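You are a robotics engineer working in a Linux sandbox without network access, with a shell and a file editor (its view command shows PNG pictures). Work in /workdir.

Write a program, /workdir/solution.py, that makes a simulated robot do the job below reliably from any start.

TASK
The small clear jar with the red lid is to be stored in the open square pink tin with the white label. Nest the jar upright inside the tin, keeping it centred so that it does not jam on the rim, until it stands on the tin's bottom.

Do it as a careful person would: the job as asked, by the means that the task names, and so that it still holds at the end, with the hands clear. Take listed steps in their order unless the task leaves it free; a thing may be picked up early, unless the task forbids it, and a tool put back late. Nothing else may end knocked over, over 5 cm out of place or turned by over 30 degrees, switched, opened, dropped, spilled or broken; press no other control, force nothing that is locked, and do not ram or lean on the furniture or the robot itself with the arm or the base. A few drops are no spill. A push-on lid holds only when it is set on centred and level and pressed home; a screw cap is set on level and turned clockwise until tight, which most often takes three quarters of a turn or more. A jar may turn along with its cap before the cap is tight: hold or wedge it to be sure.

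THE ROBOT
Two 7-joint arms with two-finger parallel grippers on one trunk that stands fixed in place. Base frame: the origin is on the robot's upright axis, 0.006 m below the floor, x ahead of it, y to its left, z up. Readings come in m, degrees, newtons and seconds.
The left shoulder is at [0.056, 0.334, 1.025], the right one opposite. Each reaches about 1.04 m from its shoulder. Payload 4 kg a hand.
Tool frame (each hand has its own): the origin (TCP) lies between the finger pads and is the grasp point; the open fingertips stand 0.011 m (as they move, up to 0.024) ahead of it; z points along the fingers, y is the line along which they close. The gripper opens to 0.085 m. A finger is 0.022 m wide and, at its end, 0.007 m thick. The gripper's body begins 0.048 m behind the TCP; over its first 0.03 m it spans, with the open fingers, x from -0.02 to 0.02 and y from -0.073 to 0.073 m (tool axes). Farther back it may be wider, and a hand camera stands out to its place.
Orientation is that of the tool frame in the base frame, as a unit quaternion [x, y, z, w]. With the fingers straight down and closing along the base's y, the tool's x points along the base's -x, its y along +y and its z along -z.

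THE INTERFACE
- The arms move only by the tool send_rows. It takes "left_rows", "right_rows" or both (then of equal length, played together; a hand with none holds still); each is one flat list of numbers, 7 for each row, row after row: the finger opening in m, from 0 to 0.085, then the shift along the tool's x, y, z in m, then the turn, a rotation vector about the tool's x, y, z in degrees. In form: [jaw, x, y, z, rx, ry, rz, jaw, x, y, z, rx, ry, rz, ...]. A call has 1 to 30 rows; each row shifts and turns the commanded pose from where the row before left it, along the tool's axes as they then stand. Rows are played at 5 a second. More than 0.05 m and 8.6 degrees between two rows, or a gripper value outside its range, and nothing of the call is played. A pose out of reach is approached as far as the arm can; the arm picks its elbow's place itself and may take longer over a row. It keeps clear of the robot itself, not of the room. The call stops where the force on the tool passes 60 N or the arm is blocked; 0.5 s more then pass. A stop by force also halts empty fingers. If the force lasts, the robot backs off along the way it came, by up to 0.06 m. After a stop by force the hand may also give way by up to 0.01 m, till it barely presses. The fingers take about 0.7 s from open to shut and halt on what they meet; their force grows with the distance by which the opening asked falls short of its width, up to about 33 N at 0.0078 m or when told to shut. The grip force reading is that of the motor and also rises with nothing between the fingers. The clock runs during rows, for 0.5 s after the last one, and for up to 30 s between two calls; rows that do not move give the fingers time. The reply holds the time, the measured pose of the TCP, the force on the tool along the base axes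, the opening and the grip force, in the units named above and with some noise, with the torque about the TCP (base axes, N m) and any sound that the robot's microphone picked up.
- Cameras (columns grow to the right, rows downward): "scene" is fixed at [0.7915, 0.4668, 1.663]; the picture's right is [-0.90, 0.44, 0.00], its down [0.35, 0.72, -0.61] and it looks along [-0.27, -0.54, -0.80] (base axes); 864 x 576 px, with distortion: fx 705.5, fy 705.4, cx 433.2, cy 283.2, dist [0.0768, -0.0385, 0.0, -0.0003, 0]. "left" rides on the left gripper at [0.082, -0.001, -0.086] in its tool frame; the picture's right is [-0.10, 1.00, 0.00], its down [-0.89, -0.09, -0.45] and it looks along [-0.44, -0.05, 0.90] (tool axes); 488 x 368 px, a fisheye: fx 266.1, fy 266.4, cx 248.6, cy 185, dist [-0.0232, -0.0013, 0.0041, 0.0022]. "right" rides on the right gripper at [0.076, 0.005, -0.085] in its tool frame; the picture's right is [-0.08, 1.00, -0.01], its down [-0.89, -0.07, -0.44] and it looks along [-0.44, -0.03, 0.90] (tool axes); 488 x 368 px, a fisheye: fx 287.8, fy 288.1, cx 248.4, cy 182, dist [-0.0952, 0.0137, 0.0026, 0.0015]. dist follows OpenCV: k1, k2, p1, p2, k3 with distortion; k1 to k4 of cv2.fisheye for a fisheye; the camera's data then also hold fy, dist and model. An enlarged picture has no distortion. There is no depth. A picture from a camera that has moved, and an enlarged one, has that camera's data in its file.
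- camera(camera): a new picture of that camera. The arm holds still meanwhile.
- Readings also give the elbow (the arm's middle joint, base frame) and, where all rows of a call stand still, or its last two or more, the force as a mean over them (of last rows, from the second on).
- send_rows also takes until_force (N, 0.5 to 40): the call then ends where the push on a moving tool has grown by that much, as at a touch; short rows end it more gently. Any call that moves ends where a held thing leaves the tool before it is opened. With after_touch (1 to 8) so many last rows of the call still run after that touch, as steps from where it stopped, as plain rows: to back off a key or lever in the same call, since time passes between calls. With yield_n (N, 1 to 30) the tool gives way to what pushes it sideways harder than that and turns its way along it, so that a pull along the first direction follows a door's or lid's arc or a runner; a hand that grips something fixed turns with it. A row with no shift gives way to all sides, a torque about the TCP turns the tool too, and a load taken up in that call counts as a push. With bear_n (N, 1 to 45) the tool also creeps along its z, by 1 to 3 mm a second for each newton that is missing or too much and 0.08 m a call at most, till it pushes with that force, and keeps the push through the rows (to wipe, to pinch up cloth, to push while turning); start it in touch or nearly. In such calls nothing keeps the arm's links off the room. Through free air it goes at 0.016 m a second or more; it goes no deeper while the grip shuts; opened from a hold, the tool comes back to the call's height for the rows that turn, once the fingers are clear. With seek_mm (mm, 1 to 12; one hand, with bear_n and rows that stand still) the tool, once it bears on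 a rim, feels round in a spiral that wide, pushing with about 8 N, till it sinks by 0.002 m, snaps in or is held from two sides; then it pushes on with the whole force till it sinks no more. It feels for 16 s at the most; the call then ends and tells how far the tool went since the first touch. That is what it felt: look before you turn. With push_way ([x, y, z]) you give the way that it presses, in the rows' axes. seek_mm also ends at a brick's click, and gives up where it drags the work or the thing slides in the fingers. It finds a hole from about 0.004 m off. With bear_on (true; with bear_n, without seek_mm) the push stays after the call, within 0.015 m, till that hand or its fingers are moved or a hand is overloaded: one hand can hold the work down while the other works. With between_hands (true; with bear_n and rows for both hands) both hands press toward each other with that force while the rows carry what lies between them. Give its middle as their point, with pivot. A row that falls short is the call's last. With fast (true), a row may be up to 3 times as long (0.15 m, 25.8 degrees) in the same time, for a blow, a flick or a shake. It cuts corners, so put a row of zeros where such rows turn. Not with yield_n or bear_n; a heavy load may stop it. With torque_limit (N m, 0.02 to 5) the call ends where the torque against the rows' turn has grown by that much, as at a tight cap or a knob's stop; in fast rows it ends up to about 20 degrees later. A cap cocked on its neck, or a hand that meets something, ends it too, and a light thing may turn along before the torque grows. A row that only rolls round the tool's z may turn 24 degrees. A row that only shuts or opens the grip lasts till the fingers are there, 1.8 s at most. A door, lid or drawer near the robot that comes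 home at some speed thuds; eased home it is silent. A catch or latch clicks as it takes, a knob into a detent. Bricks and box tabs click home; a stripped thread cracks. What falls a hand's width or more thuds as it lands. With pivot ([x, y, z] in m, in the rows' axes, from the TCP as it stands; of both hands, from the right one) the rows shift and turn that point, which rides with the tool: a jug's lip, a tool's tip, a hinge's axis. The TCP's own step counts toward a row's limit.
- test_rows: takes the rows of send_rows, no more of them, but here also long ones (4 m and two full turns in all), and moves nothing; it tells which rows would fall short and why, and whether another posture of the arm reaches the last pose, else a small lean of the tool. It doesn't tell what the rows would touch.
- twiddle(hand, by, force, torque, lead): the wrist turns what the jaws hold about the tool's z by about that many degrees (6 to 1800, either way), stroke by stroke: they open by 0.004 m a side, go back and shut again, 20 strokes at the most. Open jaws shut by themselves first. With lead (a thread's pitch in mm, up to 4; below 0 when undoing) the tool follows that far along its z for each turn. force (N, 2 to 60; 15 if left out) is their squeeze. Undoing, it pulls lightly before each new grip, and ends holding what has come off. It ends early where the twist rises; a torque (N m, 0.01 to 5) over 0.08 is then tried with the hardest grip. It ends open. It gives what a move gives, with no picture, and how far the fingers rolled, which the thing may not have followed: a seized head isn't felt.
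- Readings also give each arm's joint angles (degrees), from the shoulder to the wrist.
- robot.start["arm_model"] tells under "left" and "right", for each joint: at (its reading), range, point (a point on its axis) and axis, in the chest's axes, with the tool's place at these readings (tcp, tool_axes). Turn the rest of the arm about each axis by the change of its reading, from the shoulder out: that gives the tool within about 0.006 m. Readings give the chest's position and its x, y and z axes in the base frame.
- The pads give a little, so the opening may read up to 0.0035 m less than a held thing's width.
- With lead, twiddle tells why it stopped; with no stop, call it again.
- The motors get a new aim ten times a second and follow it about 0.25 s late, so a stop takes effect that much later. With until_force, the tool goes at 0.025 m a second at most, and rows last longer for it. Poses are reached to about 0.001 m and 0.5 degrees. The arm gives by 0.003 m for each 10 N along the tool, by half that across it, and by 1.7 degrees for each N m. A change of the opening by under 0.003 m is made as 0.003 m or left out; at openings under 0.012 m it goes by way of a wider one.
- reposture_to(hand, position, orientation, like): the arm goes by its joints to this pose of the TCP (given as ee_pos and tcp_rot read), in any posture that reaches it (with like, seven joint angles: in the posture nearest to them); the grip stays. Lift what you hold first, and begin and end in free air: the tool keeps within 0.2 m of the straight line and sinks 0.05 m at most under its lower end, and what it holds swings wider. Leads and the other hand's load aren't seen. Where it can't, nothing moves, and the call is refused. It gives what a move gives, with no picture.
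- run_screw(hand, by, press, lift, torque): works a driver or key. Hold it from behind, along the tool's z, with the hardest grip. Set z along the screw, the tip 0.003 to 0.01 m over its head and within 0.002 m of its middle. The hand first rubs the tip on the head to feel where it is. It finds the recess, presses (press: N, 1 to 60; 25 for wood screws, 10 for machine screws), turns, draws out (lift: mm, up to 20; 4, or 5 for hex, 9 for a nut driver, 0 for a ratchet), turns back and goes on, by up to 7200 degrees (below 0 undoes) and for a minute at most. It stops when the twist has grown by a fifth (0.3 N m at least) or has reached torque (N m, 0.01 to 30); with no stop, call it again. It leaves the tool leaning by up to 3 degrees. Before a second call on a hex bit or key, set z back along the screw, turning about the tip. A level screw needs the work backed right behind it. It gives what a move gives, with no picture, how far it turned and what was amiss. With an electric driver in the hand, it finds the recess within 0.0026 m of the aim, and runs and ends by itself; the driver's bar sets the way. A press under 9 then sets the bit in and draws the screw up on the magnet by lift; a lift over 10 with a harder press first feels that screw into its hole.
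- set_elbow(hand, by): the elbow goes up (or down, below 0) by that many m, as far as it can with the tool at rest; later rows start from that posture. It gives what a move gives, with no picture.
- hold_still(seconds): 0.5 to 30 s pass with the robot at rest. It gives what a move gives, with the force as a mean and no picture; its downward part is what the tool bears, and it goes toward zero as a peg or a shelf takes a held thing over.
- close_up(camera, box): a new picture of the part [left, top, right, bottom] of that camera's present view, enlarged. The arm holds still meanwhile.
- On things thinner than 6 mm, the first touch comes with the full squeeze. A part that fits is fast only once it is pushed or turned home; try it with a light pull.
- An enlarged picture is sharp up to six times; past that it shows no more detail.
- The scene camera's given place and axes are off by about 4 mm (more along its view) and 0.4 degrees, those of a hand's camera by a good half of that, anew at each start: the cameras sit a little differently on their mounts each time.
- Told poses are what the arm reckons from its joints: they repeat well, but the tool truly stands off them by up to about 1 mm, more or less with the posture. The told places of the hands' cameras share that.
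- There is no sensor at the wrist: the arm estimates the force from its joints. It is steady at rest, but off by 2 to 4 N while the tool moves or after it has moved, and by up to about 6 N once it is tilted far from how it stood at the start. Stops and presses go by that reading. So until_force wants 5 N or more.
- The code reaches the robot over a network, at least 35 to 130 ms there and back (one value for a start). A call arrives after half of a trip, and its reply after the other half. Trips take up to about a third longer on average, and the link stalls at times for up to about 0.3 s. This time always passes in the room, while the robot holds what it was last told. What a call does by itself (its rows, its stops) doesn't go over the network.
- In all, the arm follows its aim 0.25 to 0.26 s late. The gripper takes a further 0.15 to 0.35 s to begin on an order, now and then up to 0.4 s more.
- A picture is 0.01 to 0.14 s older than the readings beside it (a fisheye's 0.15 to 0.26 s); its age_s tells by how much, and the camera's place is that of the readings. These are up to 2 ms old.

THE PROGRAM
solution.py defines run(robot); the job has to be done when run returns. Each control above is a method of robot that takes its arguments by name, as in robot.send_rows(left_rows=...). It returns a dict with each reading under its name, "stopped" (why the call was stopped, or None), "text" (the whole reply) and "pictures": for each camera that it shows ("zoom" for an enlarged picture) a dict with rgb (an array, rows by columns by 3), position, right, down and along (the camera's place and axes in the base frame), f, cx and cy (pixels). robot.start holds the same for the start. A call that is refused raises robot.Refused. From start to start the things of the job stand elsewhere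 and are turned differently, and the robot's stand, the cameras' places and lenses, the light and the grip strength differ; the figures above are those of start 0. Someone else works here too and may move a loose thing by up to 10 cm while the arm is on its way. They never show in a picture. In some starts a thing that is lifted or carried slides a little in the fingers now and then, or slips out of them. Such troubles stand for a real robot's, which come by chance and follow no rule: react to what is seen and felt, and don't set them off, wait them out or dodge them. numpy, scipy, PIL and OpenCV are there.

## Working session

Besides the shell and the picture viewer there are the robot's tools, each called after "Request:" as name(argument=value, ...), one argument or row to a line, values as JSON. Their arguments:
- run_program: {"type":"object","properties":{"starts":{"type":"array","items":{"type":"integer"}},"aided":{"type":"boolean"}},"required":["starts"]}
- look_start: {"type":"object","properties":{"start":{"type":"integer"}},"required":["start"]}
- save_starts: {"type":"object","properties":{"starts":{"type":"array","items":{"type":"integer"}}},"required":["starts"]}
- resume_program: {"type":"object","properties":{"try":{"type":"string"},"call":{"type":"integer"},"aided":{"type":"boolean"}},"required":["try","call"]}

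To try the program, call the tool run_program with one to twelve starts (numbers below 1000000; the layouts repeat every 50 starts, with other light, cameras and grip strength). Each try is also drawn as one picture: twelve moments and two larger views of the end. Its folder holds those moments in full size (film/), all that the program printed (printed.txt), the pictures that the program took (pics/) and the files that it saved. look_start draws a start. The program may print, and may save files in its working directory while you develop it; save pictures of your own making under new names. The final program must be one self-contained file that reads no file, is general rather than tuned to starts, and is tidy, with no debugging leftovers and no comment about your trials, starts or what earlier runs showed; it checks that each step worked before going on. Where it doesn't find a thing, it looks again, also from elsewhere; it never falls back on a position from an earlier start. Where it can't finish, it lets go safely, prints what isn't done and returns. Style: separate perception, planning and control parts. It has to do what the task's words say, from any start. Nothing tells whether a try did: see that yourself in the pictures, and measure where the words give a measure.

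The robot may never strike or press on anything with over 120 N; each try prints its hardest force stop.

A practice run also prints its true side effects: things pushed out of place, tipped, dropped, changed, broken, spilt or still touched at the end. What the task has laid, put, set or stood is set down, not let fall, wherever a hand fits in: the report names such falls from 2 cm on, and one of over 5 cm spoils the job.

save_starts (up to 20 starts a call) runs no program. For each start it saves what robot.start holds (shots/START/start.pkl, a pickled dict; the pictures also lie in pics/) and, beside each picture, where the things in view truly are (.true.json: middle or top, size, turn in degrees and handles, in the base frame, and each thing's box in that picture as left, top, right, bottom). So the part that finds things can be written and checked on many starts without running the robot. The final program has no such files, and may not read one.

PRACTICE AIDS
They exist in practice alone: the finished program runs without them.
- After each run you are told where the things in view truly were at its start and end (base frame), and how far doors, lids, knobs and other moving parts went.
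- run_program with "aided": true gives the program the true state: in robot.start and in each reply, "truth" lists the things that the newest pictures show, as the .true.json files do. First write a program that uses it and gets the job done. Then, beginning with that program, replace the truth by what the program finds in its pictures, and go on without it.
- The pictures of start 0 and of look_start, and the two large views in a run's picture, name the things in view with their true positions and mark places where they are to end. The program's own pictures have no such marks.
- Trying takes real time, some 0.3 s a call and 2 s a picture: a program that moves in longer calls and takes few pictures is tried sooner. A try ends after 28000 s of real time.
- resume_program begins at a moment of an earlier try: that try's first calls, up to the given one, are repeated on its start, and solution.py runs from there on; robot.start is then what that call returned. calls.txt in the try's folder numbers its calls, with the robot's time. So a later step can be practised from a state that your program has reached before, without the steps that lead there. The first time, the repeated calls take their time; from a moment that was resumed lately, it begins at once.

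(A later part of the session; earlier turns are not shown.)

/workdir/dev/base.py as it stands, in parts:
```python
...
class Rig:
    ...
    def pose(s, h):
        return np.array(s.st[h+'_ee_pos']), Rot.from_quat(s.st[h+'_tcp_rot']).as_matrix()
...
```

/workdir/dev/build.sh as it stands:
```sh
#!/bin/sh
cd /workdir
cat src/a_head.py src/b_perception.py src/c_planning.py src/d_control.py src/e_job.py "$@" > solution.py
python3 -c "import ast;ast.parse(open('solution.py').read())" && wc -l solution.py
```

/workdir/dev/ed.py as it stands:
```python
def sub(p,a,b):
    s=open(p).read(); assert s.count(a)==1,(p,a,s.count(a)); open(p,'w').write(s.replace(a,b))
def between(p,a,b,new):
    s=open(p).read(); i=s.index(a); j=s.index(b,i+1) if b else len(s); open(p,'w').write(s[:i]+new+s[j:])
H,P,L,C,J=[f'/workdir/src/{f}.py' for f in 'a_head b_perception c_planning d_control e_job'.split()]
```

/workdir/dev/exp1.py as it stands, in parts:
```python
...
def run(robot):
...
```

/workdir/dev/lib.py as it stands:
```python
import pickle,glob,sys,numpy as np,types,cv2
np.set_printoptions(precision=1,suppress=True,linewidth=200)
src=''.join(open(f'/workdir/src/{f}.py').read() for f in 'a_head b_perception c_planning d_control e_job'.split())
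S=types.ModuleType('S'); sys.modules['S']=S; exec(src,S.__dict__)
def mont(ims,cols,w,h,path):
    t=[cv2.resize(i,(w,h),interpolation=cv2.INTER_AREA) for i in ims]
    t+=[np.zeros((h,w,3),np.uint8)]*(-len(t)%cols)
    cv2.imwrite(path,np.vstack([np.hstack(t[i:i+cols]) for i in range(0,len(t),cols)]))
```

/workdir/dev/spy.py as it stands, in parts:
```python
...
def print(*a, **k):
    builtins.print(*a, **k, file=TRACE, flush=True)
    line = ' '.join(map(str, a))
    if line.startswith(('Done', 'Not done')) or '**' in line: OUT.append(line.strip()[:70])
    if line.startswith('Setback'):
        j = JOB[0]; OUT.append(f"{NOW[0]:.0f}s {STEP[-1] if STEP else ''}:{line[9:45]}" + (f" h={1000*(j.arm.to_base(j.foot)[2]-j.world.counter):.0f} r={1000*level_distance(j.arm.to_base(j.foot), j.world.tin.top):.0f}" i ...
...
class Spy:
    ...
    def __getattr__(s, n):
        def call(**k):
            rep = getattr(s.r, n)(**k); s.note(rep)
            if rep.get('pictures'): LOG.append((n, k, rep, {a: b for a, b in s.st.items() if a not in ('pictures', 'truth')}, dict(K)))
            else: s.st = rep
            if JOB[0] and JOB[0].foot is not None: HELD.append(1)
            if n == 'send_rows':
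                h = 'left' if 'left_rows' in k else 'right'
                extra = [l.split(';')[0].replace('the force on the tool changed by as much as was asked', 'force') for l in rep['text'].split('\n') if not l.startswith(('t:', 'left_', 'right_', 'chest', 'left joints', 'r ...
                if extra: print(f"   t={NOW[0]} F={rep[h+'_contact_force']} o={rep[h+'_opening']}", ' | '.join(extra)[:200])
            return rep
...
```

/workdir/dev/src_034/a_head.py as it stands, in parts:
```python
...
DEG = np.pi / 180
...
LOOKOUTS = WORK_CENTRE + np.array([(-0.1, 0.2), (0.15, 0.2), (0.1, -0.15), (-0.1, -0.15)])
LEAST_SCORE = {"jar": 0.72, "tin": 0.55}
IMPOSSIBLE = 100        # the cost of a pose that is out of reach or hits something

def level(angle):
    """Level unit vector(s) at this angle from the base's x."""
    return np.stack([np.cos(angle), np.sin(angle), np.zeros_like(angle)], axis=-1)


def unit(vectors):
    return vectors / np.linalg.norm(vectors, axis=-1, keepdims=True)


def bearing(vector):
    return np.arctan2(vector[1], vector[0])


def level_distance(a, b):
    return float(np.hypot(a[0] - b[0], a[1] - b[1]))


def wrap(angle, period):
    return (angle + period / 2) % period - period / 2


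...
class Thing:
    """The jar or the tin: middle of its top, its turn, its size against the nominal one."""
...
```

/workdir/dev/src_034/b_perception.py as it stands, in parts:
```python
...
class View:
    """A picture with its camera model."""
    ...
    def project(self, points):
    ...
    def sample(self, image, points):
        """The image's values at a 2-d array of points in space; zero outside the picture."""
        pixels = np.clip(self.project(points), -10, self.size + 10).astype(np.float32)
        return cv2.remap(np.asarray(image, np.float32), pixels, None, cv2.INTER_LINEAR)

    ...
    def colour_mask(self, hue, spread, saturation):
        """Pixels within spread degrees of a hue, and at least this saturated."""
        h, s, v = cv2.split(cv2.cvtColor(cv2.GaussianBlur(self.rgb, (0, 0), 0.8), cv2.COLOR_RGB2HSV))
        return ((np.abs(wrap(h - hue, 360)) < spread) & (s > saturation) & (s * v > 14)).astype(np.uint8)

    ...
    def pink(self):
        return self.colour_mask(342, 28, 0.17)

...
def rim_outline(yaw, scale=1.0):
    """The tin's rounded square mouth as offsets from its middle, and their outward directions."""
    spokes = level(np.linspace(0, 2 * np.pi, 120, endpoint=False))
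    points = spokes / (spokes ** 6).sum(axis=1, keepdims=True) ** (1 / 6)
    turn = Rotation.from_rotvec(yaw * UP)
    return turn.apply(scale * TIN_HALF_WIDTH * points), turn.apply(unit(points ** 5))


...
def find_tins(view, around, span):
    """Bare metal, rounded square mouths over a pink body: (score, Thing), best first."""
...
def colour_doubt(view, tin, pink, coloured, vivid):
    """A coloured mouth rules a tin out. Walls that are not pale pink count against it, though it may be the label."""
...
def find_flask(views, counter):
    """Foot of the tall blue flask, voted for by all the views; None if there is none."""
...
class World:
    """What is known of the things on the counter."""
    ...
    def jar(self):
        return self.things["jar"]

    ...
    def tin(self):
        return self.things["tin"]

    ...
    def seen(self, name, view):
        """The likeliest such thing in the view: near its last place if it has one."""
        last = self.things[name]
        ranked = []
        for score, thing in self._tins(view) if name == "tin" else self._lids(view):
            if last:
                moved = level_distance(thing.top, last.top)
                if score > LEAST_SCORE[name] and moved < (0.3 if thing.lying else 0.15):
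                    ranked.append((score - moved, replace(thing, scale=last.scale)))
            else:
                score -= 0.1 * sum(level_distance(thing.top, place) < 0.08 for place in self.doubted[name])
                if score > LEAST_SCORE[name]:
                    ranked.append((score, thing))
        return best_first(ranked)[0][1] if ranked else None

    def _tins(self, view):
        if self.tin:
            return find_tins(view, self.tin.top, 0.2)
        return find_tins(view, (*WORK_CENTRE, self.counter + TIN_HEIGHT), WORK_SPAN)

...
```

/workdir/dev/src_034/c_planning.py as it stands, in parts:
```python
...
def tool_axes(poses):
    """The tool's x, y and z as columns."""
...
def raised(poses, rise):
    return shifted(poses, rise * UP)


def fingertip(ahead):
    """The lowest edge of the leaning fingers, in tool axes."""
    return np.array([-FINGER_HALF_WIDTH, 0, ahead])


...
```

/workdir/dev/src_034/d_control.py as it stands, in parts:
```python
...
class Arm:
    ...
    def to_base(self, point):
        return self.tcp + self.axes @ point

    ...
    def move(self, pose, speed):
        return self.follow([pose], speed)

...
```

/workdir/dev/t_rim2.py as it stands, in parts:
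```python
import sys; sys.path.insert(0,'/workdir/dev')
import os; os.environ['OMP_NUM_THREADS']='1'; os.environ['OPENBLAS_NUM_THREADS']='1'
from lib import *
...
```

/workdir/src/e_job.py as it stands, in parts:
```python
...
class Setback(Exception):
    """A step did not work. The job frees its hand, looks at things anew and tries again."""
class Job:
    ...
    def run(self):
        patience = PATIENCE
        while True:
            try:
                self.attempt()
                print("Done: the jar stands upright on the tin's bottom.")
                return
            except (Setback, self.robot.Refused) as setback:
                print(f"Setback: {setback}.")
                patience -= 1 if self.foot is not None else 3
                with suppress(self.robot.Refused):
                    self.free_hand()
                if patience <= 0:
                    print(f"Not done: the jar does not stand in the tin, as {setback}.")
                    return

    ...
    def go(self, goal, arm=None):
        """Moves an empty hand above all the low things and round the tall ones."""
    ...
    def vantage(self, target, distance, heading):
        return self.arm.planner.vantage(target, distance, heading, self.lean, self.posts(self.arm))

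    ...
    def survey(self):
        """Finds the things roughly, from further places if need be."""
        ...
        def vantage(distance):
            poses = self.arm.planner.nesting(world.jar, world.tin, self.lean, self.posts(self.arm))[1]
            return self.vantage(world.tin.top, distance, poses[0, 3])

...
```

Request:
resume_program(
  try="036_start30",
  call=23,
  aided=true,
)

```text
start 30: the program ran to its end; ended at 32 s after 6 calls; force stops 0; side effects: none; picture: runs/037_start30/film.png
truly, at the start (base frame, m): trim jar middle [0.794, 0.215, 0.843], turned -44.0 degrees; tea tin middle [0.909, -0.027, 0.852], turned -82.0 degrees
truly, at the end (base frame, m): trim jar middle [0.794, 0.215, 0.843], turned -44.0 degrees; tea tin middle [0.909, -0.027, 0.852], turned -82.0 degrees; sponge middle [0.737, 0.066, 0.812]; vacuum flask middle [0.979, 0.099, 0.922], turned -36.0 degrees; flask cup middle [0.979, 0.099, 1.027], turned -36.0 degrees; enamel mug middle [1.074, 0.016, 0.835], turned 91.0 degrees; enamel mug middle [1.154, 0.137, 0.835], turned -32.0 degrees
truly, parts that move: kettle lid turns from 0 (shut) to 82 (open) degrees: -0 at the start, -0 to -0 on the way, -0 at the end
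 'handles': [[1.073, 0.073, 0.846]]}, {'name': 'enamel mug', 'centre': [1.154, 0.137, 0.835], 'size': [0.118, 0.086, 0.08], 'yaw': -32.0, 'tilt': 0, 'foot_top_z': [0.795, 0.875], 'handles': [[1.202, 0.106, 0.846]]}]}
0.24 {'stopped': None, 'text': 'right hand would fall short: row 2, 3, 4, 5 (row 2: joint 7 at its end (1 is at the shoulder); short by 0.051 m and 0.0 degrees; no clear posture reaches the last pose from here)', 'right hand would fall short': 'row 2, 3, 4, 5 (row 2: joint 7 at its end (1 is at the shoulder); short by 0.051 m and 0.0 degrees; no clear posture reaches the last pose from here)', 'truth': [{'name': 'trim jar', 'centre': [0.794, 0.215, 0.843], 'size': [0.068, 0.068, 0.095], 'yaw': -44.0, 'tilt': 0, 'foot_top_z': [0.795, 0.89]}, {'name': 'tea tin', 'centre': [0.909, -0.027, 0.852], 'size': [0.074, 0.074, 0.113], 'yaw': -82.0, 'tilt': 0, 'foot_top_z': [0.795, 0.908]}, {'name': 'sponge', 'centre': [0.737, 0.066, 0.812], 'corners': [[0.717, 0.115, 0.799], [0.683, 0.066, 0.799], [0.758, 0.016, 0.812], [0.791, 0.065, 0.799]], 'top_z': 0.827}, {'name': 'vacuum flask', 'centre': [0.979, 0.099, 0.922], 'size': [0.076, 0.076, 0.253], 'yaw': -36.0, 'tilt': 0, 'foot_top_z': [0.795, 1.048]}, {'name': 'flask cup', 'centre': [0.979, 0.099, 1.027], 'size': [0.074, 0.072, 0.066], 'yaw': -36.0, 'tilt': 0, 'foot_top_z': [0.994, 1.06]}, {'name': 'enamel mug', 'centre': [1.074, 0.016, 0.835], 'size': [0.118, 0.086, 0.08], 'yaw': 91.0, 'tilt': 0, 'foot_top_z': [0.795, 0.875], 'handles': [[1.073, 0.073, 0.846]]}, {'name': 'enamel mug', 'centre': [1.154, 0.137, 0.835], 'size': [0.118, 0.086, 0.08], 'yaw': -32.0, 'tilt': 0, 'foot_top_z': [0.795, 0.875], 'handles': [[1.202, 0.106, 0.846]]}]}
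t: 31.7
left_ee_pos: [0.2223, 0.571, 1.1933]
left_tcp_rot: [0.887, 0.462, 0.002, 0.001]
left_contact_force: [1.7, -0.4, -0.4]
left_moment: [-0.02, 0.25, -0.03]
left_opening: 0.0851
left_grasp_force: 0.0
left_joint angles: [-150.8, 6.5, -102.0, 80.6, 6.3, 100.6, -5.0]
left_elbow: [0.0169, 0.3391, 1.4439]
right_ee_pos: [0.7865, 0.2091, 0.9468]
right_tcp_rot: [0.822, 0.273, 0.473, -0.158]
right_contact_force: [1.0, 0.0, 0.1]
right_moment: [0.03, 0.11, 0.14]
right_opening: 0.0851
right_grasp_force: 0.0
right_joint angles: [30.3, 59.3, -14.8, 58.8, -105.7, -7.5, 116.2]
right_elbow: [0.3751, -0.1529, 1.241]
right hand out of reach, approached as far as the arm can: row 1
chest position: [0.0001, 0.0002, 1.0246]
chest axes: [[1.0, 0.0, 0.0], [0.0, 1.0, 0.0], [0.0, 0.0, 1.0]]
```

```bash
cd /workdir && sed "s/, 'truth.*//" runs/037_start30/printed.txt | head -8 | cut -c1-600
```

```text
right [78.6 20.9 94.7] [36.8 59.9  0.1] [ 21.9  63.5 -37.1  58.3 -84.4 -18.7 111.6]
0.13 {'stopped': None, 'text': 'every row is in reach', 'every row is in reach': ''
0.11 {'stopped': None, 'text': 'every row is in reach', 'every row is in reach': ''
0.11 {'stopped': None, 'text': 'every row is in reach', 'every row is in reach': ''
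0.12 {'stopped': None, 'text': 'every row is in reach', 'every row is in reach': ''
0.24 {'stopped': None, 'text': 'right hand would fall short: row 2, 3, 4, 5 (row 2: joint 7 at its end (1 is at the shoulder); short by 0.051 m and 0.0 degrees; no clear posture reaches the last pose from here)', 'right hand would fall short': 'row 2, 3, 4, 5 (row 2: joint 7 at its end (1 is at the shoulder); short by 0.051 m and 0.0 degrees; no clear posture reaches the last pose from here)'
t: 31.7
left_ee_pos: [0.2223, 0.571, 1.1933]
```

```bash
cd /workdir/dev && cat > ik.py <<'E'
from lib import *
R=S.Rotation; DEG=S.DEG
class Kin:
    def __init__(s,start,hand):
        m=start['arm_model'][hand]; s.at=np.array(m['at'])*DEG; s.ax=np.array(m['axis']); s.pt=np.array(m['point'])+start['chest position']
        s.tcp=np.array(m['tcp'])+start['chest position']; s.T=np.array(m['tool_axes']).T; s.rng=np.array(m['range'])*DEG
    def fk(s,q):
        Rm=np.eye(3); t=np.zeros(3); A=[];Pn=[]
        rots=R.from_rotvec(s.ax*(q-s.at)[:,None]).as_matrix()
        for a,p,r in zip(s.ax,s.pt,rots):
            A.append(Rm@a); Pn.append(Rm@p+t); t=t+Rm@(p-r@p); Rm=Rm@r
        tcp=Rm@s.tcp+t; A=np.array(A)
        return tcp,Rm@s.T,np.vstack([np.cross(A,tcp-np.array(Pn)).T,A.T]),Pn[3]
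    def track(s,q,poses,lam=0.02,w=1.0,it=2,W=None):
        q=q.copy(); out=[]
        for p in poses:
            ax=S.tool_axes(p)
            for _ in range(it):
                tcp,T,J,_e=s.fk(q); e=np.concatenate([p[:3]-tcp,w*R.from_matrix(ax@T.T).as_rotvec()]); J=J*np.array([1,1,1,w,w,w])[:,None]
                q=q+J.T@np.linalg.solve(J@J.T+lam**2*np.eye(6),e)
            out.append(q)
        return np.array(out)
def pose_of(st,h,near=0.0):
    x,y,z=R.from_quat(st[h+'_tcp_rot']).as_matrix().T
    return np.array([*st[h+'_ee_pos'],near+S.wrap(S.bearing(y)+np.pi/2-near,2*np.pi),np.arctan2(x[2],-z[2]),-np.arcsin(y[2])])
if __name__=='__main__':
  s=pickle.load(open('/workdir/shots/0/start.pkl','rb'))
  for r in sys.argv[1:]:
    L=pickle.load(open(f'/workdir/runs/{r}/log.pkl','rb')); last={}
    for n,k,rep,st,K in L:
        if n=='camera' and k['camera']!='scene':
            h=k['camera']; q=np.array(st[h+'_joint angles'])*DEG; p=pose_of(st,h)
            if h in last and st['t']-last[h][2]<6:
                kin=Kin(s,h); Q=kin.track(last[h][0],np.linspace(last[h][1],p,40))
                print(st['t'],h,(q-last[h][0])/DEG,'err',(Q[-1]-q)/DEG)
            last[h]=(q,p,st['t'])
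E
python ik.py 036_start30 036_start34
```

```text
21.6 right [  5.4  17.5  -0.4 -14.5   2.7  -0.5   3.8] err [ 0.3 -0.1  0.6 -0.  -0.8  0.3  0.5]
26.2 right [ 13.8 -16.1 -25.2  33.2 -16.1 -55.6  -1.9] err [ 1.1 -0.7  2.1  0.   0.8  1.3 -1.8]
29.4 right [ 14.   21.6  10.2 -35.8 -21.8   6.1  29.2] err [-0.3  0.4 -1.4 -0.1  1.1 -0.9  0. ]
33.9 right [  0.6   2.1   2.2   1.2  10.8   1.5 -11.6] err [-0.2  0.2 -0.6  0.1  0.6 -0.3 -0.1]
37.1 right [-0.3  2.4 -0.7  0.4  8.2 -0.5 -6.9] err [-0.2  0.1 -0.6  0.   0.5 -0.3  0.1]
119.3 left [  6.5 -18.6  13.2 -10.2 -22.2   4.6   9.1] err [ -9.1   3.3 -19.7   0.5  12.4 -10.7   0.1]
123.4 left [ 13.1  26.6  12.2  40.9 -23.3  -9.8  26.7] err [-0.2 -0.  -0.1 -0.1  0.2  0.1 -0.2]
126.7 left [-11.9 -22.9  -8.5 -26.1   0.4   0.1 -11.4] err [-0.1 -0.  -0.2  0.  -0.2 -0.1  0.2]
130.4 left [ 1.6 -4.3  2.5  1.2 -9.1  2.5  5.6] err [ 0.1 -0.1  0.2  0.  -0.3  0.1  0.1]
133.6 left [ 0.5 -3.   1.1  0.4 -5.2  2.   3.2] err [ 0.2 -0.2  0.5 -0.  -0.2  0.2 -0.2]
151.5 left [ -9.3  -3.5  -0.3 -29.2  27.   19.5 -23.6] err [ 0.3 -0.3  1.6 -0.2 -1.4  0.8  0.1]
164.8 left [0. 0. 0. 0. 0. 0. 0.] err [-0.1 -0.  -0.1  0.1 -0.2 -0.1  0.3]
21.6 left [  2.   12.   -3.7  -0.8  -5.6 -11.3   7.7] err [-0.2  0.1 -0.6 -0.1  0.6 -0.2 -0.3]
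25.4 left [ 23.9 -32.7  26.8  39.5  12.8 -22.  -36.9] err [ 0.9  0.1  1.2  0.1 -1.5  0.2  1.4]
28.8 left [-17.5  23.  -21.1 -16.9  -9.9  -8.3  10.1] err [ 0.5  0.1  0.7 -0.  -1.6  0.3  1.4]
32.6 left [ -6.4   3.1 -10.2   1.5   1.6  -7.1   2.3] err [ 0.1  0.   0.1  0.  -0.5 -0.   0.4]
35.8 left [-5.2  3.2 -8.4  0.9 -1.5 -6.   5.2] err [ 1.2 -0.2  1.8  0.   4.2  0.8 -5. ]
53.5 left [  3.2   5.9   2.5 -28.5   8.   27.3  -5.8] err [ 0.2  0.1  0.7 -0.3 -0.7  0.3  0.2]
67.0 left [ 0.   0.   0.   0.  -0.1  0.   0. ] err [-0.  -0.  -0.1  0.1  0.  -0.2  0.1]
```

Request:
save_starts(
  starts=[30,31,32,33,34,35,36,37,38,39,40,41],
)

```text
shots/30: start.pkl, pics/000_scene.true.json, pics/000_right.true.json, pics/000_left.true.json
shots/31: start.pkl, pics/000_scene.true.json, pics/000_right.true.json, pics/000_left.true.json
shots/32: start.pkl, pics/000_scene.true.json, pics/000_right.true.json, pics/000_left.true.json
shots/33: start.pkl, pics/000_scene.true.json, pics/000_right.true.json, pics/000_left.true.json
shots/34: start.pkl, pics/000_scene.true.json, pics/000_right.true.json, pics/000_left.true.json
shots/35: start.pkl, pics/000_scene.true.json, pics/000_right.true.json, pics/000_left.true.json
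shots/36: start.pkl, pics/000_scene.true.json, pics/000_right.true.json, pics/000_left.true.json
shots/37: start.pkl, pics/000_scene.true.json, pics/000_right.true.json, pics/000_left.true.json
shots/38: start.pkl, pics/000_scene.true.json, pics/000_right.true.json, pics/000_left.true.json
shots/39: start.pkl, pics/000_scene.true.json, pics/000_right.true.json, pics/000_left.true.json
shots/40: start.pkl, pics/000_scene.true.json, pics/000_right.true.json, pics/000_left.true.json
shots/41: start.pkl, pics/000_scene.true.json, pics/000_right.true.json, pics/000_left.true.json
```

```bash
cd /workdir && nproc && free -g | head -2; cat shots/0/pics/000_scene.true.json | head -c 900; grep -h "moved" runs/0*/trace.txt | grep "tea tin" | awk '{$1="";print}' | sort -u | head -60
```

```text
2
               total        used        free      shared  buff/cache   available
Mem:               3           0           3           0           0           3
{"time_s": 0.0, "things": [{"name": "trim jar", "centre": [0.713, 0.137, 0.854], "size": [0.068, 0.068, 0.095], "yaw": 152.0, "tilt": 0, "foot_top_z": [0.806, 0.901], "box": [342, 429, 402, 509]}, {"name": "tea tin", "centre": [0.798, -0.077, 0.863], "size": [0.074, 0.074, 0.113], "yaw": -159.0, "tilt": 0, "foot_top_z": [0.806, 0.919], "box": [200, 300, 291, 407]}]} t=101.2 tea tin moved [ 1. 0. -5.] since t=99.2
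 t=103.4 tea tin moved [-1. 0. 5.] since t=102.3
 t=106.0 tea tin moved [-1. 0. -5.] since t=104.1
 t=110.2 tea tin moved [74. 76. 26.] since t=107.1
 t=112.2 tea tin moved [ 17. -6. -26.] since t=110.2
 t=20.7 tea tin moved [ 49. -25. 0.] since t=18.3
 t=20.9 tea tin moved [ -9. -59. 0.] since t=18.5
 t=21.4 tea tin moved [-5. 2. 0.] since t=19.0
 t=21.7 tea tin moved [ 12. -45. 0.] since t=19.4
 t=21.7 tea tin moved [ 28. -15. 0.] since t=20.7
 t=21.8 tea tin moved [-3. 4. 0.] since t=19.5
 t=21.9 tea tin moved [-28. 8. 0.] since t=19.6
 t=22.0 tea tin moved [ -2. -11. 0.] since t=20.9
 t=22.2 tea tin moved [ 20. -16. 0.] since t=19.9
 t=22.3 tea tin moved [ -7. -29. 0.] since t=20.1
 t=22.5 tea tin moved [ 23. -10. 0.] since t=20.1
 t=22.5 tea tin moved [-28. -2. 0.] since t=20.0
 t=22.5 tea tin moved [-32. -42. 0.] since t=20.0
 t=22.5 tea tin moved [-56. 24. 0.] since t=21.4
 t=22.7 tea tin moved [-1. -5. 0.] since t=20.3
 t=22.8 tea tin moved [ 1. -5. 0.] since t=21.7
 t=22.8 tea tin moved [-25. 45. 0.] since t=21.8
 t=23.0 tea tin moved [-26. 8. 0.] since t=21.9
 t=23.3 tea tin moved [ 50. -37. 0.] since t=22.2
 t=23.3 tea tin moved [16. 24. 0.] since t=20.9
 t=23.4 tea tin moved [ 3. 49. 0.] since t=21.2
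 t=23.4 tea tin moved [-11. -45. 0.] since t=22.3
 t=23.6 tea tin moved [ 33. -15. 0.] since t=22.5
 t=23.6 tea tin moved [-31. -2. 0.] since t=22.5
 t=23.8 tea tin moved [-15. -61. 0.] since t=22.7
 t=23.9 tea tin moved [ 74. -37. 0.] since t=19.3
 t=232.6 tea tin moved [-1. 4. 0.] since t=229.1
 t=24.4 tea tin moved [ 1. 39. 0.] since t=23.4
 t=24.4 tea tin moved [34. 53. 0.] since t=23.3
 t=240.3 tea tin moved [0. 0. 6.] since t=239.0
 t=241.1 tea tin moved [ 0. 0. -6.] since t=240.3
 t=25.0 tea tin moved [-26. -94. 0.] since t=22.1
 t=26.5 tea tin moved [ 22. -12. 0.] since t=24.4
 t=27.6 tea tin moved [ 51. -29. 0.] since t=26.5
 t=30.8 tea tin moved [-44. 39. 0.] since t=27.9
 t=32.1 tea tin moved [ 38. -45. 0.] since t=28.5
 t=32.7 tea tin moved [ 50. -31. 0.] since t=29.0
 t=33.8 tea tin moved [ 27. -17. 0.] since t=32.7
 t=56.6 tea tin moved [-4. -1. 0.] since t=53.4
 t=57.4 tea tin moved [-4. -1. 0.] since t=53.9
 t=58.8 tea tin moved [4. 1. 1.] since t=56.8
 t=63.6 tea tin moved [1. 0. 4.] since t=62.5
 t=64.0 tea tin moved [4. 0. 0.] since t=62.0
 t=66.4 tea tin moved [ 1. -1. -5.] since t=64.3
 t=66.9 tea tin moved [ 0. -1. -4.] since t=65.1
 t=79.3 tea tin moved [ 5. -3. 0.] since t=76.4
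 t=98.2 tea tin moved [0. 1. 4.] since t=97.1
```

```bash
cd /workdir/dev && cat > t_s30.py <<'E'
from lib import *
import json
def load(p):
    d=json.load(open(p+'.json')); d['rgb']=cv2.imread(p+'.png')[...,::-1]; return S.View(d)
D='/workdir/runs/035_start30/pics/'
W=S.World(); print(W.survey([load(D+n) for n in('001_scene','003_left','005_right')]), W.tin.top*100, W.jar.top*100)
ims=[]
for n in('001_scene','003_left','005_right','012_right','013_scene','015_scene','017_right','019_left'):
    v=load(D+n); masks=v.pink(), v.colour_mask(0,181,.35), v.colour_mask(0,181,.55)
    raw=cv2.imread(D+n+'.png')[...,::-1].astype(float)
    print(n,'cast',np.round(raw.sum((0,1))/v.rgb.sum((0,1))*100),[(round(s,2),round(S.colour_doubt(v,t,*masks),2),t.top[:2]*100) for s,t in W._tins(v) if s+S.colour_doubt(v,t,*masks)>.42])
    if n in('012_right','017_right'):
        ims+=[raw[...,::-1].astype(np.uint8),v.rgb.clip(0,255)[...,::-1].astype(np.uint8),np.dstack(masks)*255]
mont(ims,3,488,368,'/workdir/pics/s30b.png')
E
python t_s30.py
```

```text
[] [90.5 -2.4 91.3] [79.  21.8 89.5]
001_scene cast [109. 102.  89.] [(np.float64(0.71), np.float64(0.0), array([90.5, -2.4])), (np.float64(0.35), np.float64(0.15), array([104.3,  -1.5])), (np.float64(0.32), np.float64(0.15), array([105.2,   7.6])), (-0.56, 1.0, array([98.4, 11.2])), (-0.57, 1.0, array([71.4,  0.6]))]
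003_left cast [105. 102.  92.] []
005_right cast [114.  97.  90.] [(np.float64(0.47), np.float64(0.0), array([81.5, -3.6]))]
012_right cast [119.  97.  84.] [(np.float64(0.52), np.float64(0.0), array([90.6, -3.2])), (np.float64(0.31), np.float64(0.15), array([103.7,  -2. ])), (-0.56, 1.0, array([74.1,  0.1]))]
013_scene cast [108. 102.  90.] [(np.float64(0.35), np.float64(0.15), array([104.1,  -1.4])), (np.float64(0.31), np.float64(0.15), array([105.2,   7.6])), (-0.57, 1.0, array([98.4, 11.2])), (-0.57, 1.0, array([71.6,  0.6]))]
015_scene cast [108. 102.  90.] [(np.float64(0.35), np.float64(0.15), array([104.1,  -1.4])), (np.float64(0.31), np.float64(0.15), array([105.2,   7.6])), (-0.57, 1.0, array([98.4, 11.4])), (-0.57, 1.0, array([71.6,  0.6]))]
017_right cast [119.  97.  84.] [(np.float64(0.52), np.float64(0.0), array([90.6, -3.2])), (np.float64(0.3), np.float64(0.15), array([103.7,  -1.8])), (-0.56, 1.0, array([74.1,  0.1]))]
019_left cast [104. 101.  95.] []
```

View /workdir/pics/s30b.png

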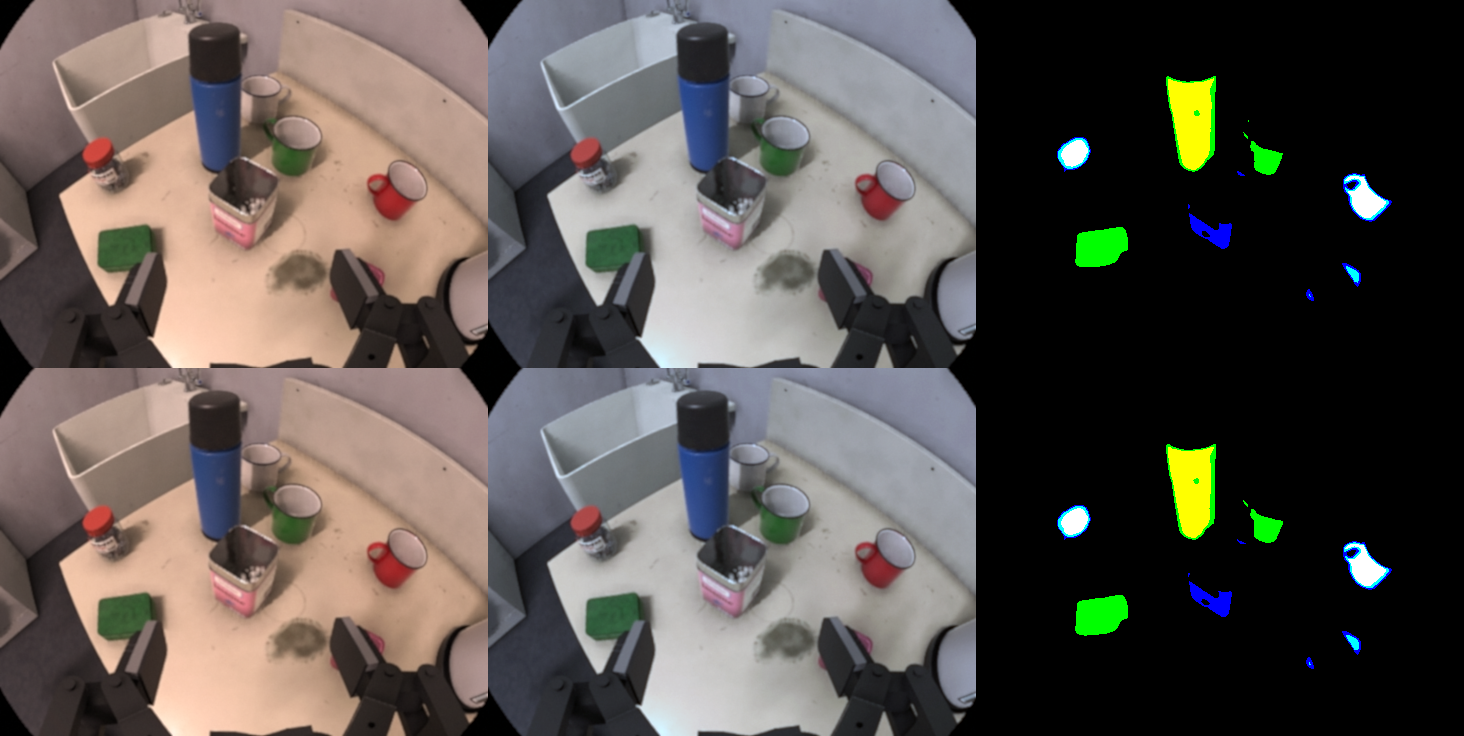

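```bash
cd /workdir/dev && cat > t_scores.py <<'E'
import os; os.environ['OMP_NUM_THREADS']='1'
from lib import *
from multiprocessing import Pool
cv2.setNumThreads(1)
def one(f):
    out=[]; L=pickle.load(open(f,'rb'))
    for i,(n,k,r,st,K) in enumerate(L[:14]):
        if n!='camera' or 'tea tin' not in K: continue
        c=k['camera']; v=S.View(r['pictures'][c]); T=K['tea tin']; top=np.array([*T['centre'][:2],.913])
        if not any(t['name']=='tea tin' for t in r.get('truth',[])) and c!='scene' and i>2: continue
        F=S.find_tins(v,top,.2); pink=v.pink()
        def pk(tin):
            p,o=S.rim_outline(tin.yaw); fa=o@S.unit(v.position-tin.top)>.4
            return -1 if fa.sum()<20 else v.sample(pink,tin.top+p[fa]-np.linspace(.022,.105,16)[:,None,None]*S.UP).mean()
        central=c!='scene' and np.linalg.norm(v.project(top)-v.centre)<45
        out.append((f.split('/')[-2],i,c,central,np.linalg.norm(v.position-top),[(s,S.level_distance(o.top,top),pk(o)) for s,o in F if s>.25]))
    return out
if __name__=='__main__':
    fs=[f for f in sorted(glob.glob('/workdir/runs/0*/log.pkl')) if f.split('/')[-2]>='018']; print(len(fs))
    R=sum(Pool(2).map(one,fs),[]); pickle.dump(R,open('/tmp/scores.pkl','wb'))
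E
time python t_scores.py; python - <<'E'
import pickle,numpy as np
R=pickle.load(open('/tmp/scores.pkl','rb'))
def show(name,sel):
    X=[r for r in R if sel(r)]
    tr=sorted((max([s for s,d,p in r[5] if d<.025],default=0),r[0],r[1]) for r in X)
    fa=sorted(((s,round(d,3),round(float(p),2),r[0],r[1]) for r in X for s,d,p in r[5] if d>=.025),reverse=True)
    print(name,len(X)); print(' true pct',np.round(np.percentile([t[0] for t in tr],[1,3,10,50]),2),[(round(float(a),2),b,c) for a,b,c in tr[:10]]); print(' false',[(round(float(a),2),*b) for a,*b in fa[:14]])
show('far',lambda r:r[3] and .27<r[4]<.37); show('near',lambda r:r[3] and r[4]<.23); show('scene0',lambda r:r[1]==0);show('scene',lambda r:r[2]=='scene' and r[1]>0); show('otherhand',lambda r:r[2]!='scene' and not r[3])
E
```

```text
162
far 179
 true pct [0.61 0.67 0.69 0.79] [(0.56, '036_start30', 3), (0.59, '018_start74', 11), (0.61, '025_start172', 3), (0.64, '034_start301', 3), (0.65, '018_start67', 3), (0.67, '029_start257', 3), (0.67, '018_start72', 3), (0.68, '033_start272', 3), (0.68, '027_start212', 3), (0.68, '026_start212', 3)]
 false [(0.5, 0.178, -1.0, '018_start72', 3), (0.47, 0.18, -1.0, '018_start71', 11), (0.47, 0.18, -1.0, '019_start22', 3), (0.43, 0.15, -1.0, '025_start164', 3), (0.43, 0.15, -1.0, '027_start164', 3), (0.42, 0.027, -1.0, '027_start164', 3), (0.42, 0.177, -1.0, '034_start322', 3), (0.42, 0.145, -1.0, '020_start53', 3), (0.41, 0.153, -1.0, '023_start114', 3), (0.41, 0.151, -1.0, '030_start266', 3), (0.41, 0.134, -1.0, '023_start108', 3), (0.41, 0.146, -1.0, '025_start166', 3), (0.41, 0.151, -1.0, '033_start266', 3), (0.4, 0.134, -1.0, '028_start258', 3)]
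near 180
 true pct [0.48 0.52 0.65 0.78] [(0.44, '034_start301', 5), (0.48, '022_start1', 5), (0.48, '021_start1', 5), (0.49, '022_start6', 5), (0.5, '018_start78', 11), (0.51, '025_start169', 5), (0.55, '023_start100', 5), (0.56, '030_start250', 5), (0.57, '029_start250', 5), (0.59, '029_start257', 5)]
 false [(0.52, 0.112, -1.0, '027_start161', 5), (0.52, 0.113, -1.0, '026_start161', 5), (0.51, 0.112, -1.0, '024_start161', 5), (0.5, 0.109, -1.0, '033_start261', 5), (0.48, 0.178, 0.0, '033_start255', 5), (0.48, 0.18, 0.0, '028_start255', 5), (0.48, 0.18, 0.0, '030_start255', 5), (0.47, 0.143, -1.0, '033_start256', 5), (0.47, 0.231, 0.29, '026_start203', 5), (0.47, 0.13, 0.46, '023_start107', 10), (0.47, 0.178, 0.0, '029_start255', 5), (0.46, 0.131, 0.47, '023_start107', 6), (0.46, 0.128, -1.0, '025_start173', 5), (0.45, 0.145, -1.0, '022_start6', 5)]
scene0 160
 true pct [0.   0.62 0.69 0.79] [(0.0, '026_start212', 0), (0.0, '027_start212', 0), (0.0, '034_start212', 0), (0.36, '025_start166', 0), (0.59, '020_start55', 0), (0.63, '026_start218', 0), (0.63, '027_start218', 0), (0.66, '023_start105', 0), (0.66, '027_start105', 0), (0.66, '034_start105', 0)]
 false [(0.71, 0.026, 0.19, '027_start212', 0), (0.71, 0.026, 0.19, '026_start212', 0), (0.71, 0.026, 0.19, '034_start212', 0), (0.54, 0.083, 0.06, '020_start68', 0), (0.51, 0.042, 0.19, '030_start251', 0), (0.48, 0.104, -1.0, '018_start60', 0), (0.48, 0.111, -1.0, '027_start160', 0), (0.48, 0.111, -1.0, '024_start160', 0), (0.48, 0.047, 0.16, '020_start69', 0), (0.48, 0.047, 0.16, '018_start69', 0), (0.48, 0.051, -1.0, '020_start25', 0), (0.47, 0.224, -1.0, '030_start250', 0), (0.47, 0.224, -1.0, '029_start250', 0), (0.46, 0.037, 0.12, '027_start221', 0)]
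scene 74
 true pct [0.   0.07 0.65 0.79] [(0.0, '025_start163', 13), (0.0, '025_start164', 13), (0.0, '030_start263', 10), (0.37, '025_start166', 13), (0.39, '024_start153', 11), (0.56, '020_start55', 13), (0.6, '020_start71', 13), (0.65, '025_start172', 13), (0.66, '028_start252', 12), (0.67, '028_start252', 11)]
 false [(0.52, 0.083, 0.06, '020_start68', 13), (0.5, 0.043, 0.15, '020_start21', 13), (0.5, 0.043, 0.15, '019_start21', 13), (0.5, 0.047, 0.15, '020_start69', 13), (0.48, 0.111, -1.0, '024_start160', 13), (0.48, 0.102, -1.0, '028_start262', 12), (0.48, 0.102, -1.0, '028_start262', 11), (0.47, 0.044, -1.0, '025_start176', 13), (0.46, 0.051, -1.0, '020_start25', 13), (0.45, 0.032, 0.12, '024_start151', 13), (0.44, 0.113, 0.15, '022_start10', 13), (0.44, 0.113, 0.15, '021_start10', 13), (0.44, 0.031, 0.13, '021_start2', 13), (0.44, 0.039, 0.07, '024_start157', 13)]
otherhand 847
 true pct [0.   0.   0.   0.39] [(0.0, '018_start60', 1), (0.0, '018_start65', 1), (0.0, '018_start65', 2), (0.0, '018_start69', 1), (0.0, '018_start77', 1), (0.0, '019_start10', 1), (0.0, '019_start15', 1), (0.0, '019_start15', 2), (0.0, '019_start15', 7), (0.0, '019_start15', 9)]
 false [(0.71, 0.027, 0.25, '034_start328', 1), (0.57, 0.165, 0.05, '025_start169', 2), (0.55, 0.118, 0.33, '023_start107', 5), (0.52, 0.037, 0.44, '025_start166', 1), (0.52, 0.214, -1.0, '020_start78', 2), (0.52, 0.214, -1.0, '018_start78', 2), (0.52, 0.094, 0.06, '025_start174', 11), (0.51, 0.136, 0.08, '030_start269', 2), (0.51, 0.074, 0.04, '019_start22', 2), (0.51, 0.073, 0.16, '020_start53', 2), (0.5, 0.189, 0.32, '029_start258', 1), (0.5, 0.072, 0.14, '020_start53', 9), (0.5, 0.152, 0.07, '020_start53', 7), (0.5, 0.19, 0.32, '030_start258', 1)]
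real	1m18.346s
user	2m24.939s
sys	0m4.785s
```

```bash
cd /workdir/dev && python - <<'E'
from ed import *
sub(P,'''        """The likeliest such thing in the view: near its last place if it has one."""''','''        """The likeliest such thing in the view: near its last place if it has one. Right there, a faint rim will do."""''')
sub(P,'''                if score > LEAST_SCORE[name] and moved < (0.3 if thing.lying else 0.15):
''','''                least = FAINT_RIM if name == "tin" and moved < 0.025 else LEAST_SCORE[name]
                if score > least and moved < (0.3 if thing.lying else 0.15):
''')
sub(H,'''LEAST_SCORE = {"jar": 0.72, "tin": 0.55}
''','''LEAST_SCORE, FAINT_RIM = {"jar": 0.72, "tin": 0.55}, 0.38
''')
E
cat > fake.py <<'E'
"""Kinematic stand-in for the robot: runs the job's moves with true places, counts hold-ups."""
import os; os.environ['OMP_NUM_THREADS']='1'; os.environ['OPENBLAS_NUM_THREADS']='1'
from ik import *
import json, io, contextlib, time
from multiprocessing import Pool
cv2.setNumThreads(1)
class Refused(Exception): pass
class Fake:
    Refused=Refused
    def __init__(s,start):
        s.start=start; s.kin={h:Kin(start,h) for h in('left','right')}; s.q={h:s.kin[h].at.copy() for h in s.kin}; s.open={h:.085 for h in s.kin}; s.minq6=99; s.maxrate=0; s.rows=0; s.lowelbow=9
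    def read(s):
        r={'stopped':None,'text':''}
        for h in s.kin:
            t,T,_,e=s.kin[h].fk(s.q[h]); r.update({h+'_ee_pos':t,h+'_tcp_rot':R.from_matrix(T).as_quat(),h+'_opening':s.open[h],h+'_joint angles':s.q[h]/DEG})
        return r
    def play(s,h,rows):
        k=s.kin[h]; q=s.q[h].copy(); p,A,J,el=k.fk(q); tcp,T=p,A; short=False; Q=[]
        for row in np.reshape(rows,(-1,7)):
            n=max(2,int(np.linalg.norm(row[1:4])/.015),int(np.linalg.norm(row[4:])/3.5)); d=A@row[1:4]/n; t=R.from_rotvec(row[4:]*DEG/n).as_matrix(); q0=q
            for _ in range(n):
                p=p+d; A=A@t
                for it in range(4):
                    e=np.concatenate([p-tcp,R.from_matrix(A@T.T).as_rotvec()])
                    if np.abs(e).max()<5e-4: break
                    q=np.clip(q+np.clip(J.T@np.linalg.solve(J@J.T+1e-4*np.eye(6),e),-.4,.4),*k.rng.T); tcp,T,J,el=k.fk(q)
            short|=bool((np.minimum(q-k.rng[:,0],k.rng[:,1]-q)<1e-6).any()); Q.append((q,np.abs(q-q0).max(),el[2]))
        return Q,short
    def send_rows(s,**k):
        h='left' if 'left_rows' in k else 'right'; rows=k[h+'_rows']; Q,short=s.play(h,rows); s.q[h]=Q[-1][0]; s.open[h]=max(rows[-7],.0576); s.rows+=len(Q)
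        s.lowelbow=min(s.lowelbow,min(e for _,_,e in Q))
        if rows[-7]==0: s.minq6=min(s.minq6,min(abs(q[5]) for q,_,_ in Q)/DEG); s.maxrate=max(s.maxrate,max(r for _,r,_ in Q)/DEG)
        r=s.read(); r['stopped']='short' if short else None; return r
    def test_rows(s,**k):
        h='left' if 'left_rows' in k else 'right'
        return {'text':'x hand would fall short' if s.play(h,k[h+'_rows'])[1] else 'every row is in reach'}
    def hold_still(s,**k): return s.read()
    def reposture_to(s,hand,position,orientation,like):
        k=s.kin[hand]; q=np.array(like)*DEG+.01; A=R.from_quat(orientation).as_matrix()
        for _ in range(80):
            tcp,T,J,_e=k.fk(q); e=np.concatenate([position-tcp,R.from_matrix(A@T.T).as_rotvec()]); q=q+.3*J.T@np.linalg.solve(J@J.T+1e-3*np.eye(6),e)
        s.q[hand]=q; s.rows+=30; return s.read()
class FJ(S.Job):
    moved=False
    def survey(s):
        if not s.world.tin:
            s.world.views=s.V; s.world.flask=s.flask; s.world.things=dict(s.before)
        else: s.world.things=dict(s.true)
    def watch(s,name,vantage):
        for _ in range(3):
            e=s.world.things[name]; s.go(vantage()); s.world.things[name]=s.true[name]
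            if S.level_distance(e.top,s.true[name].top)<.03: return s.arm.to_base(S.HAND_CAMERA),s.true[name]
    def scene(s): return None
    def check_tin(s,v): pass
    def lid_at(s,top): return S.replace(s.world.jar,top=top)
    def lower(s):
        a=s.arm
        if not a.move(S.raised(a.pose,s.world.tin.top[2]-.008-a.to_base(S.fingertip(S.TIP_ON_LID))[2]),.02): raise S.Setback('lower held up')
    def enter_tin(s):
        s.info=f"{s.arm.hand[0]} lean {s.lean/DEG:.0f} od {S.wrap((s.arm.pose[3]-s.world.tin.yaw)/DEG-45,90):.0f}"; super().enter_tin()
    def release(s):
        f=s.arm.to_base(s.foot); h=f[2]-s.world.counter
        if h>.01 and S.level_distance(f,s.world.tin.top)>.02: print(f'DROP {1000*h:.0f}')
        super().release(); s.true['jar']=s.world.jar
    def seat(s): s.go(s.vantage(s.world.tin.top,S.NEAR,s.arm.pose[3]))
def case(n):
    lay=n%50; st=pickle.load(open(f'/workdir/shots/{lay}/start.pkl','rb'))
    T={t['name']:t for c in('scene','left','right') for t in json.load(open(f'/workdir/shots/{lay}/pics/000_{c}.true.json'))['things']}
    rng=np.random.default_rng(n); V=[S.View(p) for p in st['pictures'].values()]
    if n>=50:
        o=pickle.load(open(f'/workdir/shots/{rng.integers(42)}/start.pkl','rb')); st={**o,'pictures':st['pictures']}
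    th=lambda k:S.Thing(np.array([*T[k]['centre'][:2],T[k]['foot_top_z'][1]]),T[k]['yaw']*DEG)
    before={'jar':th('trim jar'),'tin':th('tea tin')}; true=dict(before); z=T['tea tin']['foot_top_z'][0]
    flask=np.array([*T['vacuum flask']['centre'][:2],z]) if 'vacuum flask' in T else S.find_flask(V,z)
    if n>=50:
        for _ in range(100):
            k=['jar','tin'][rng.integers(2)]; t=S.replace(before[k],top=before[k].top+rng.uniform(.06,.1)*S.level(rng.uniform(0,7))); true={**before,k:t}
            if S.level_distance(true['jar'].top,true['tin'].top)>.12 and (flask is None or S.level_distance(t.top,flask)>.13): break
    rob=Fake(st); j=FJ(rob); j.V=V; j.flask=flask; j.before=before; j.true=true
    return rob,j
def one(n):
    rob,j=case(n); where=f"jar {100*j.true['jar'].top[:2]} tin {100*j.true['tin'].top[:2]}"; j.info=''; t0=time.process_time()
    with contextlib.redirect_stdout(io.StringIO()) as o: j.run()
    L=[l.replace('Setback: the ','')[:34] for l in o.getvalue().split('\n') if l and not l.startswith('Done')]
    return n,L,rob.minq6,rob.maxrate,rob.lowelbow,rob.rows,time.process_time()-t0,where+' '+j.info
if __name__=='__main__':
    N=eval(sys.argv[1]); N=[n for n in N if n%50<42]; Rr=Pool(2).map(one,N,chunksize=2)
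    for n,L,a,b,e,rows,t,w in Rr:
        if L or a<8 or b>15 or len(N)<15: print(n,w,f'q6 {a:.0f} rate {b:.0f} elbow {e:.2f}',L[:4],L[-1:] if len(L)>4 else '')
    print('cases',len(Rr),'setbacks',sum(bool(r[1]) for r in Rr),'drops',sum(any('DROP' in l for l in r[1]) for r in Rr),'not done',sum(any('Not done' in l for l in r[1]) for r in Rr),'rows',np.mean([r[5] for r in Rr]),'cpu',np.mean([r[6] for r in Rr]),'elbow',np.percentile([r[4] for r in Rr],[0,5,50])*100)
E
time python fake.py "range(50)"
```

```text
0 jar [71.3 13.7] tin [79.8 -7.7] l lean 42 od 0 q6 1 rate 9 elbow 1.27 [] 
6 jar [73.2 26.8] tin [87.1  1.5] l lean 45 od -0 q6 1 rate 6 elbow 1.25 [] 
9 jar [67.9 31.6] tin [ 71.5 -13.2] r lean 45 od 0 q6 0 rate 10 elbow 1.22 [] 
12 jar [72.5 23.6] tin [ 73.6 -20.4] l lean 42 od -1 q6 0 rate 7 elbow 1.25 [] 
17 jar [72.5 25.4] tin [83.3 -3.3] l lean 45 od 0 q6 0 rate 11 elbow 1.24 [] 
18 jar [86.4 24.9] tin [81.2 -9.6] l lean 51 od -3 q6 1 rate 4 elbow 1.21 [] 
20 jar [78.3 28.3] tin [ 79.6 -13.8] l lean 45 od 0 q6 0 rate 15 elbow 1.21 [] 
30 jar [79.4 21.5] tin [90.9 -2.7] l lean 57 od 1 q6 0 rate 12 elbow 1.14 [] 
34 jar [79.4 23.8] tin [87.9  7.9] l lean 48 od 2 q6 1 rate 16 elbow 1.23 [] 
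35 jar [76.4 28.7] tin [ 76.6 -12.3] l lean 45 od 2 q6 0 rate 13 elbow 1.25 [] 
37 jar [64.5  2.9] tin [ 85.6 -40.2] r lean 42 od 1 q6 1 rate 10 elbow 1.24 [] 
38 jar [79.4 22.4] tin [ 80.  -12.4] r lean 51 od -0 q6 0 rate 12 elbow 1.21 [] 
39 jar [66.9  4.6] tin [86.4 -5.1] l lean 48 od 1 q6 0 rate 14 elbow 1.23 [] 
cases 42 setbacks 0 drops 0 not done 0 rows 218.0 cpu 2.6581196293095237 elbow [113.9 120.1 125. ]
real	1m1.583s
user	1m44.149s
sys	0m11.834s
```

```bash
cd /workdir/dev && sed -i 's/if L or a<8 or b>15 or len(N)<15/if L or b>25 or len(N)<15/' fake.py && time python fake.py "range(50,400)"
```

```text
130 jar [76.  26.8] tin [90.9 -2.7] l lean 57 od 1 q6 1 rate 28 elbow 1.21 [] 
155 jar [32.4 27.6] tin [ 43.8 -20.2] r lean 24 od -1 q6 23 rate 10 elbow 1.13 ['hand was held up with the jar.'] 
220 jar [78.3 28.3] tin [ 86.3 -13.9] l lean 57 od -0 q6 5 rate 25 elbow 1.18 [] 
230 jar [87.4 22.4] tin [90.9 -2.7] l lean 54 od 2 q6 1 rate 28 elbow 1.19 [] 
234 jar [79.4 23.8] tin [92.4  1.3] r lean 60 od -2 q6 0 rate 18 elbow 1.02 ['hand was held up with the jar.'] 
262 jar [72.5 23.6] tin [ 81.9 -21. ] l lean 57 od 0 q6 0 rate 31 elbow 1.20 [] 
280 jar [79.4 21.5] tin [96.5 -9.7] r lean 60 od -11 q6 0 rate 8 elbow 1.16 ['hand cannot get at the things as t'] 
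287 jar [64.5  2.9] tin [ 94.4 -39.8] r lean 60 od 5 q6 7 rate 26 elbow 1.05 [] 
330 jar [79.4 21.5] tin [99.3 -7.5] r lean 60 od -37 q6 0 rate 6 elbow 1.11 ['hand cannot get at the things as t'] 
cases 294 setbacks 4 drops 0 not done 0 rows 220.35714285714286 cpu 2.5789517008537413 elbow [101.8 116.3 124.8]
real	6m39.827s
user	11m46.363s
sys	1m18.713s
```

```bash
cd /workdir && cat > dev/exp2.py <<'E'


def run(robot):
    print({k: v for k, v in robot.start.items() if k.startswith('left') or k in ('t', 'stopped') or 'hand' in k})
    print([l for l in robot.start.get('text', '').split('\n') if not l.startswith(('left_', 'right_', 'chest'))])
E
sh dev/build.sh dev/exp2.py
```

```text
1336 solution.py
```

Request:
resume_program(
  try="035_start34",
  call=46,
  aided=true,
)

```text
start 34: the program ran to its end; ended at 56 s after 0 calls; force stops 0; side effects: jar is still touched; picture: runs/039_start34/film.png
truly, at the start (base frame, m): trim jar middle [0.794, 0.238, 0.848], turned 42.0 degrees; tea tin middle [0.879, 0.079, 0.857], turned 88.0 degrees
truly, at the end (base frame, m): trim jar middle [0.793, 0.238, 0.894], turned 43.0 degrees; tea tin middle [0.884, -0.005, 0.857], turned 87.0 degrees; sponge middle [0.739, 0.155, 0.816]; vacuum flask middle [0.956, 0.258, 0.927], turned 18.0 degrees; flask cup middle [0.956, 0.258, 1.032], turned 18.0 degrees; enamel mug middle [1.07, 0.202, 0.84], turned -13.0 degrees; enamel mug middle [1.129, 0.095, 0.84], turned 102.0 degrees; lid middle [0.941, -0.128, 0.809], turned 42.0 degrees
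{'stopped': None, 't': 55.6, 'left_ee_pos': [0.7841, 0.2396, 0.9404], 'left_tcp_rot': [0.889, -0.06, 0.452, 0.028], 'left_contact_force': [2.3, -2.6, -2.6], 'left_moment': [0.14, 0.13, 0.2], 'left_opening': 0.0571, 'left_grasp_force': 39.4, 'left_joint angles': [-15.9, 45.3, -37.0, 97.0, -53.7, -22.5, 70.4], 'left_elbow': [0.3433, 0.4178, 1.324], "left joints allow a turn about the tool's z of": [350.0, -350.0]}
['t: 55.6', "left joints allow a turn about the tool's z of: [350.0, -350.0]"]
```

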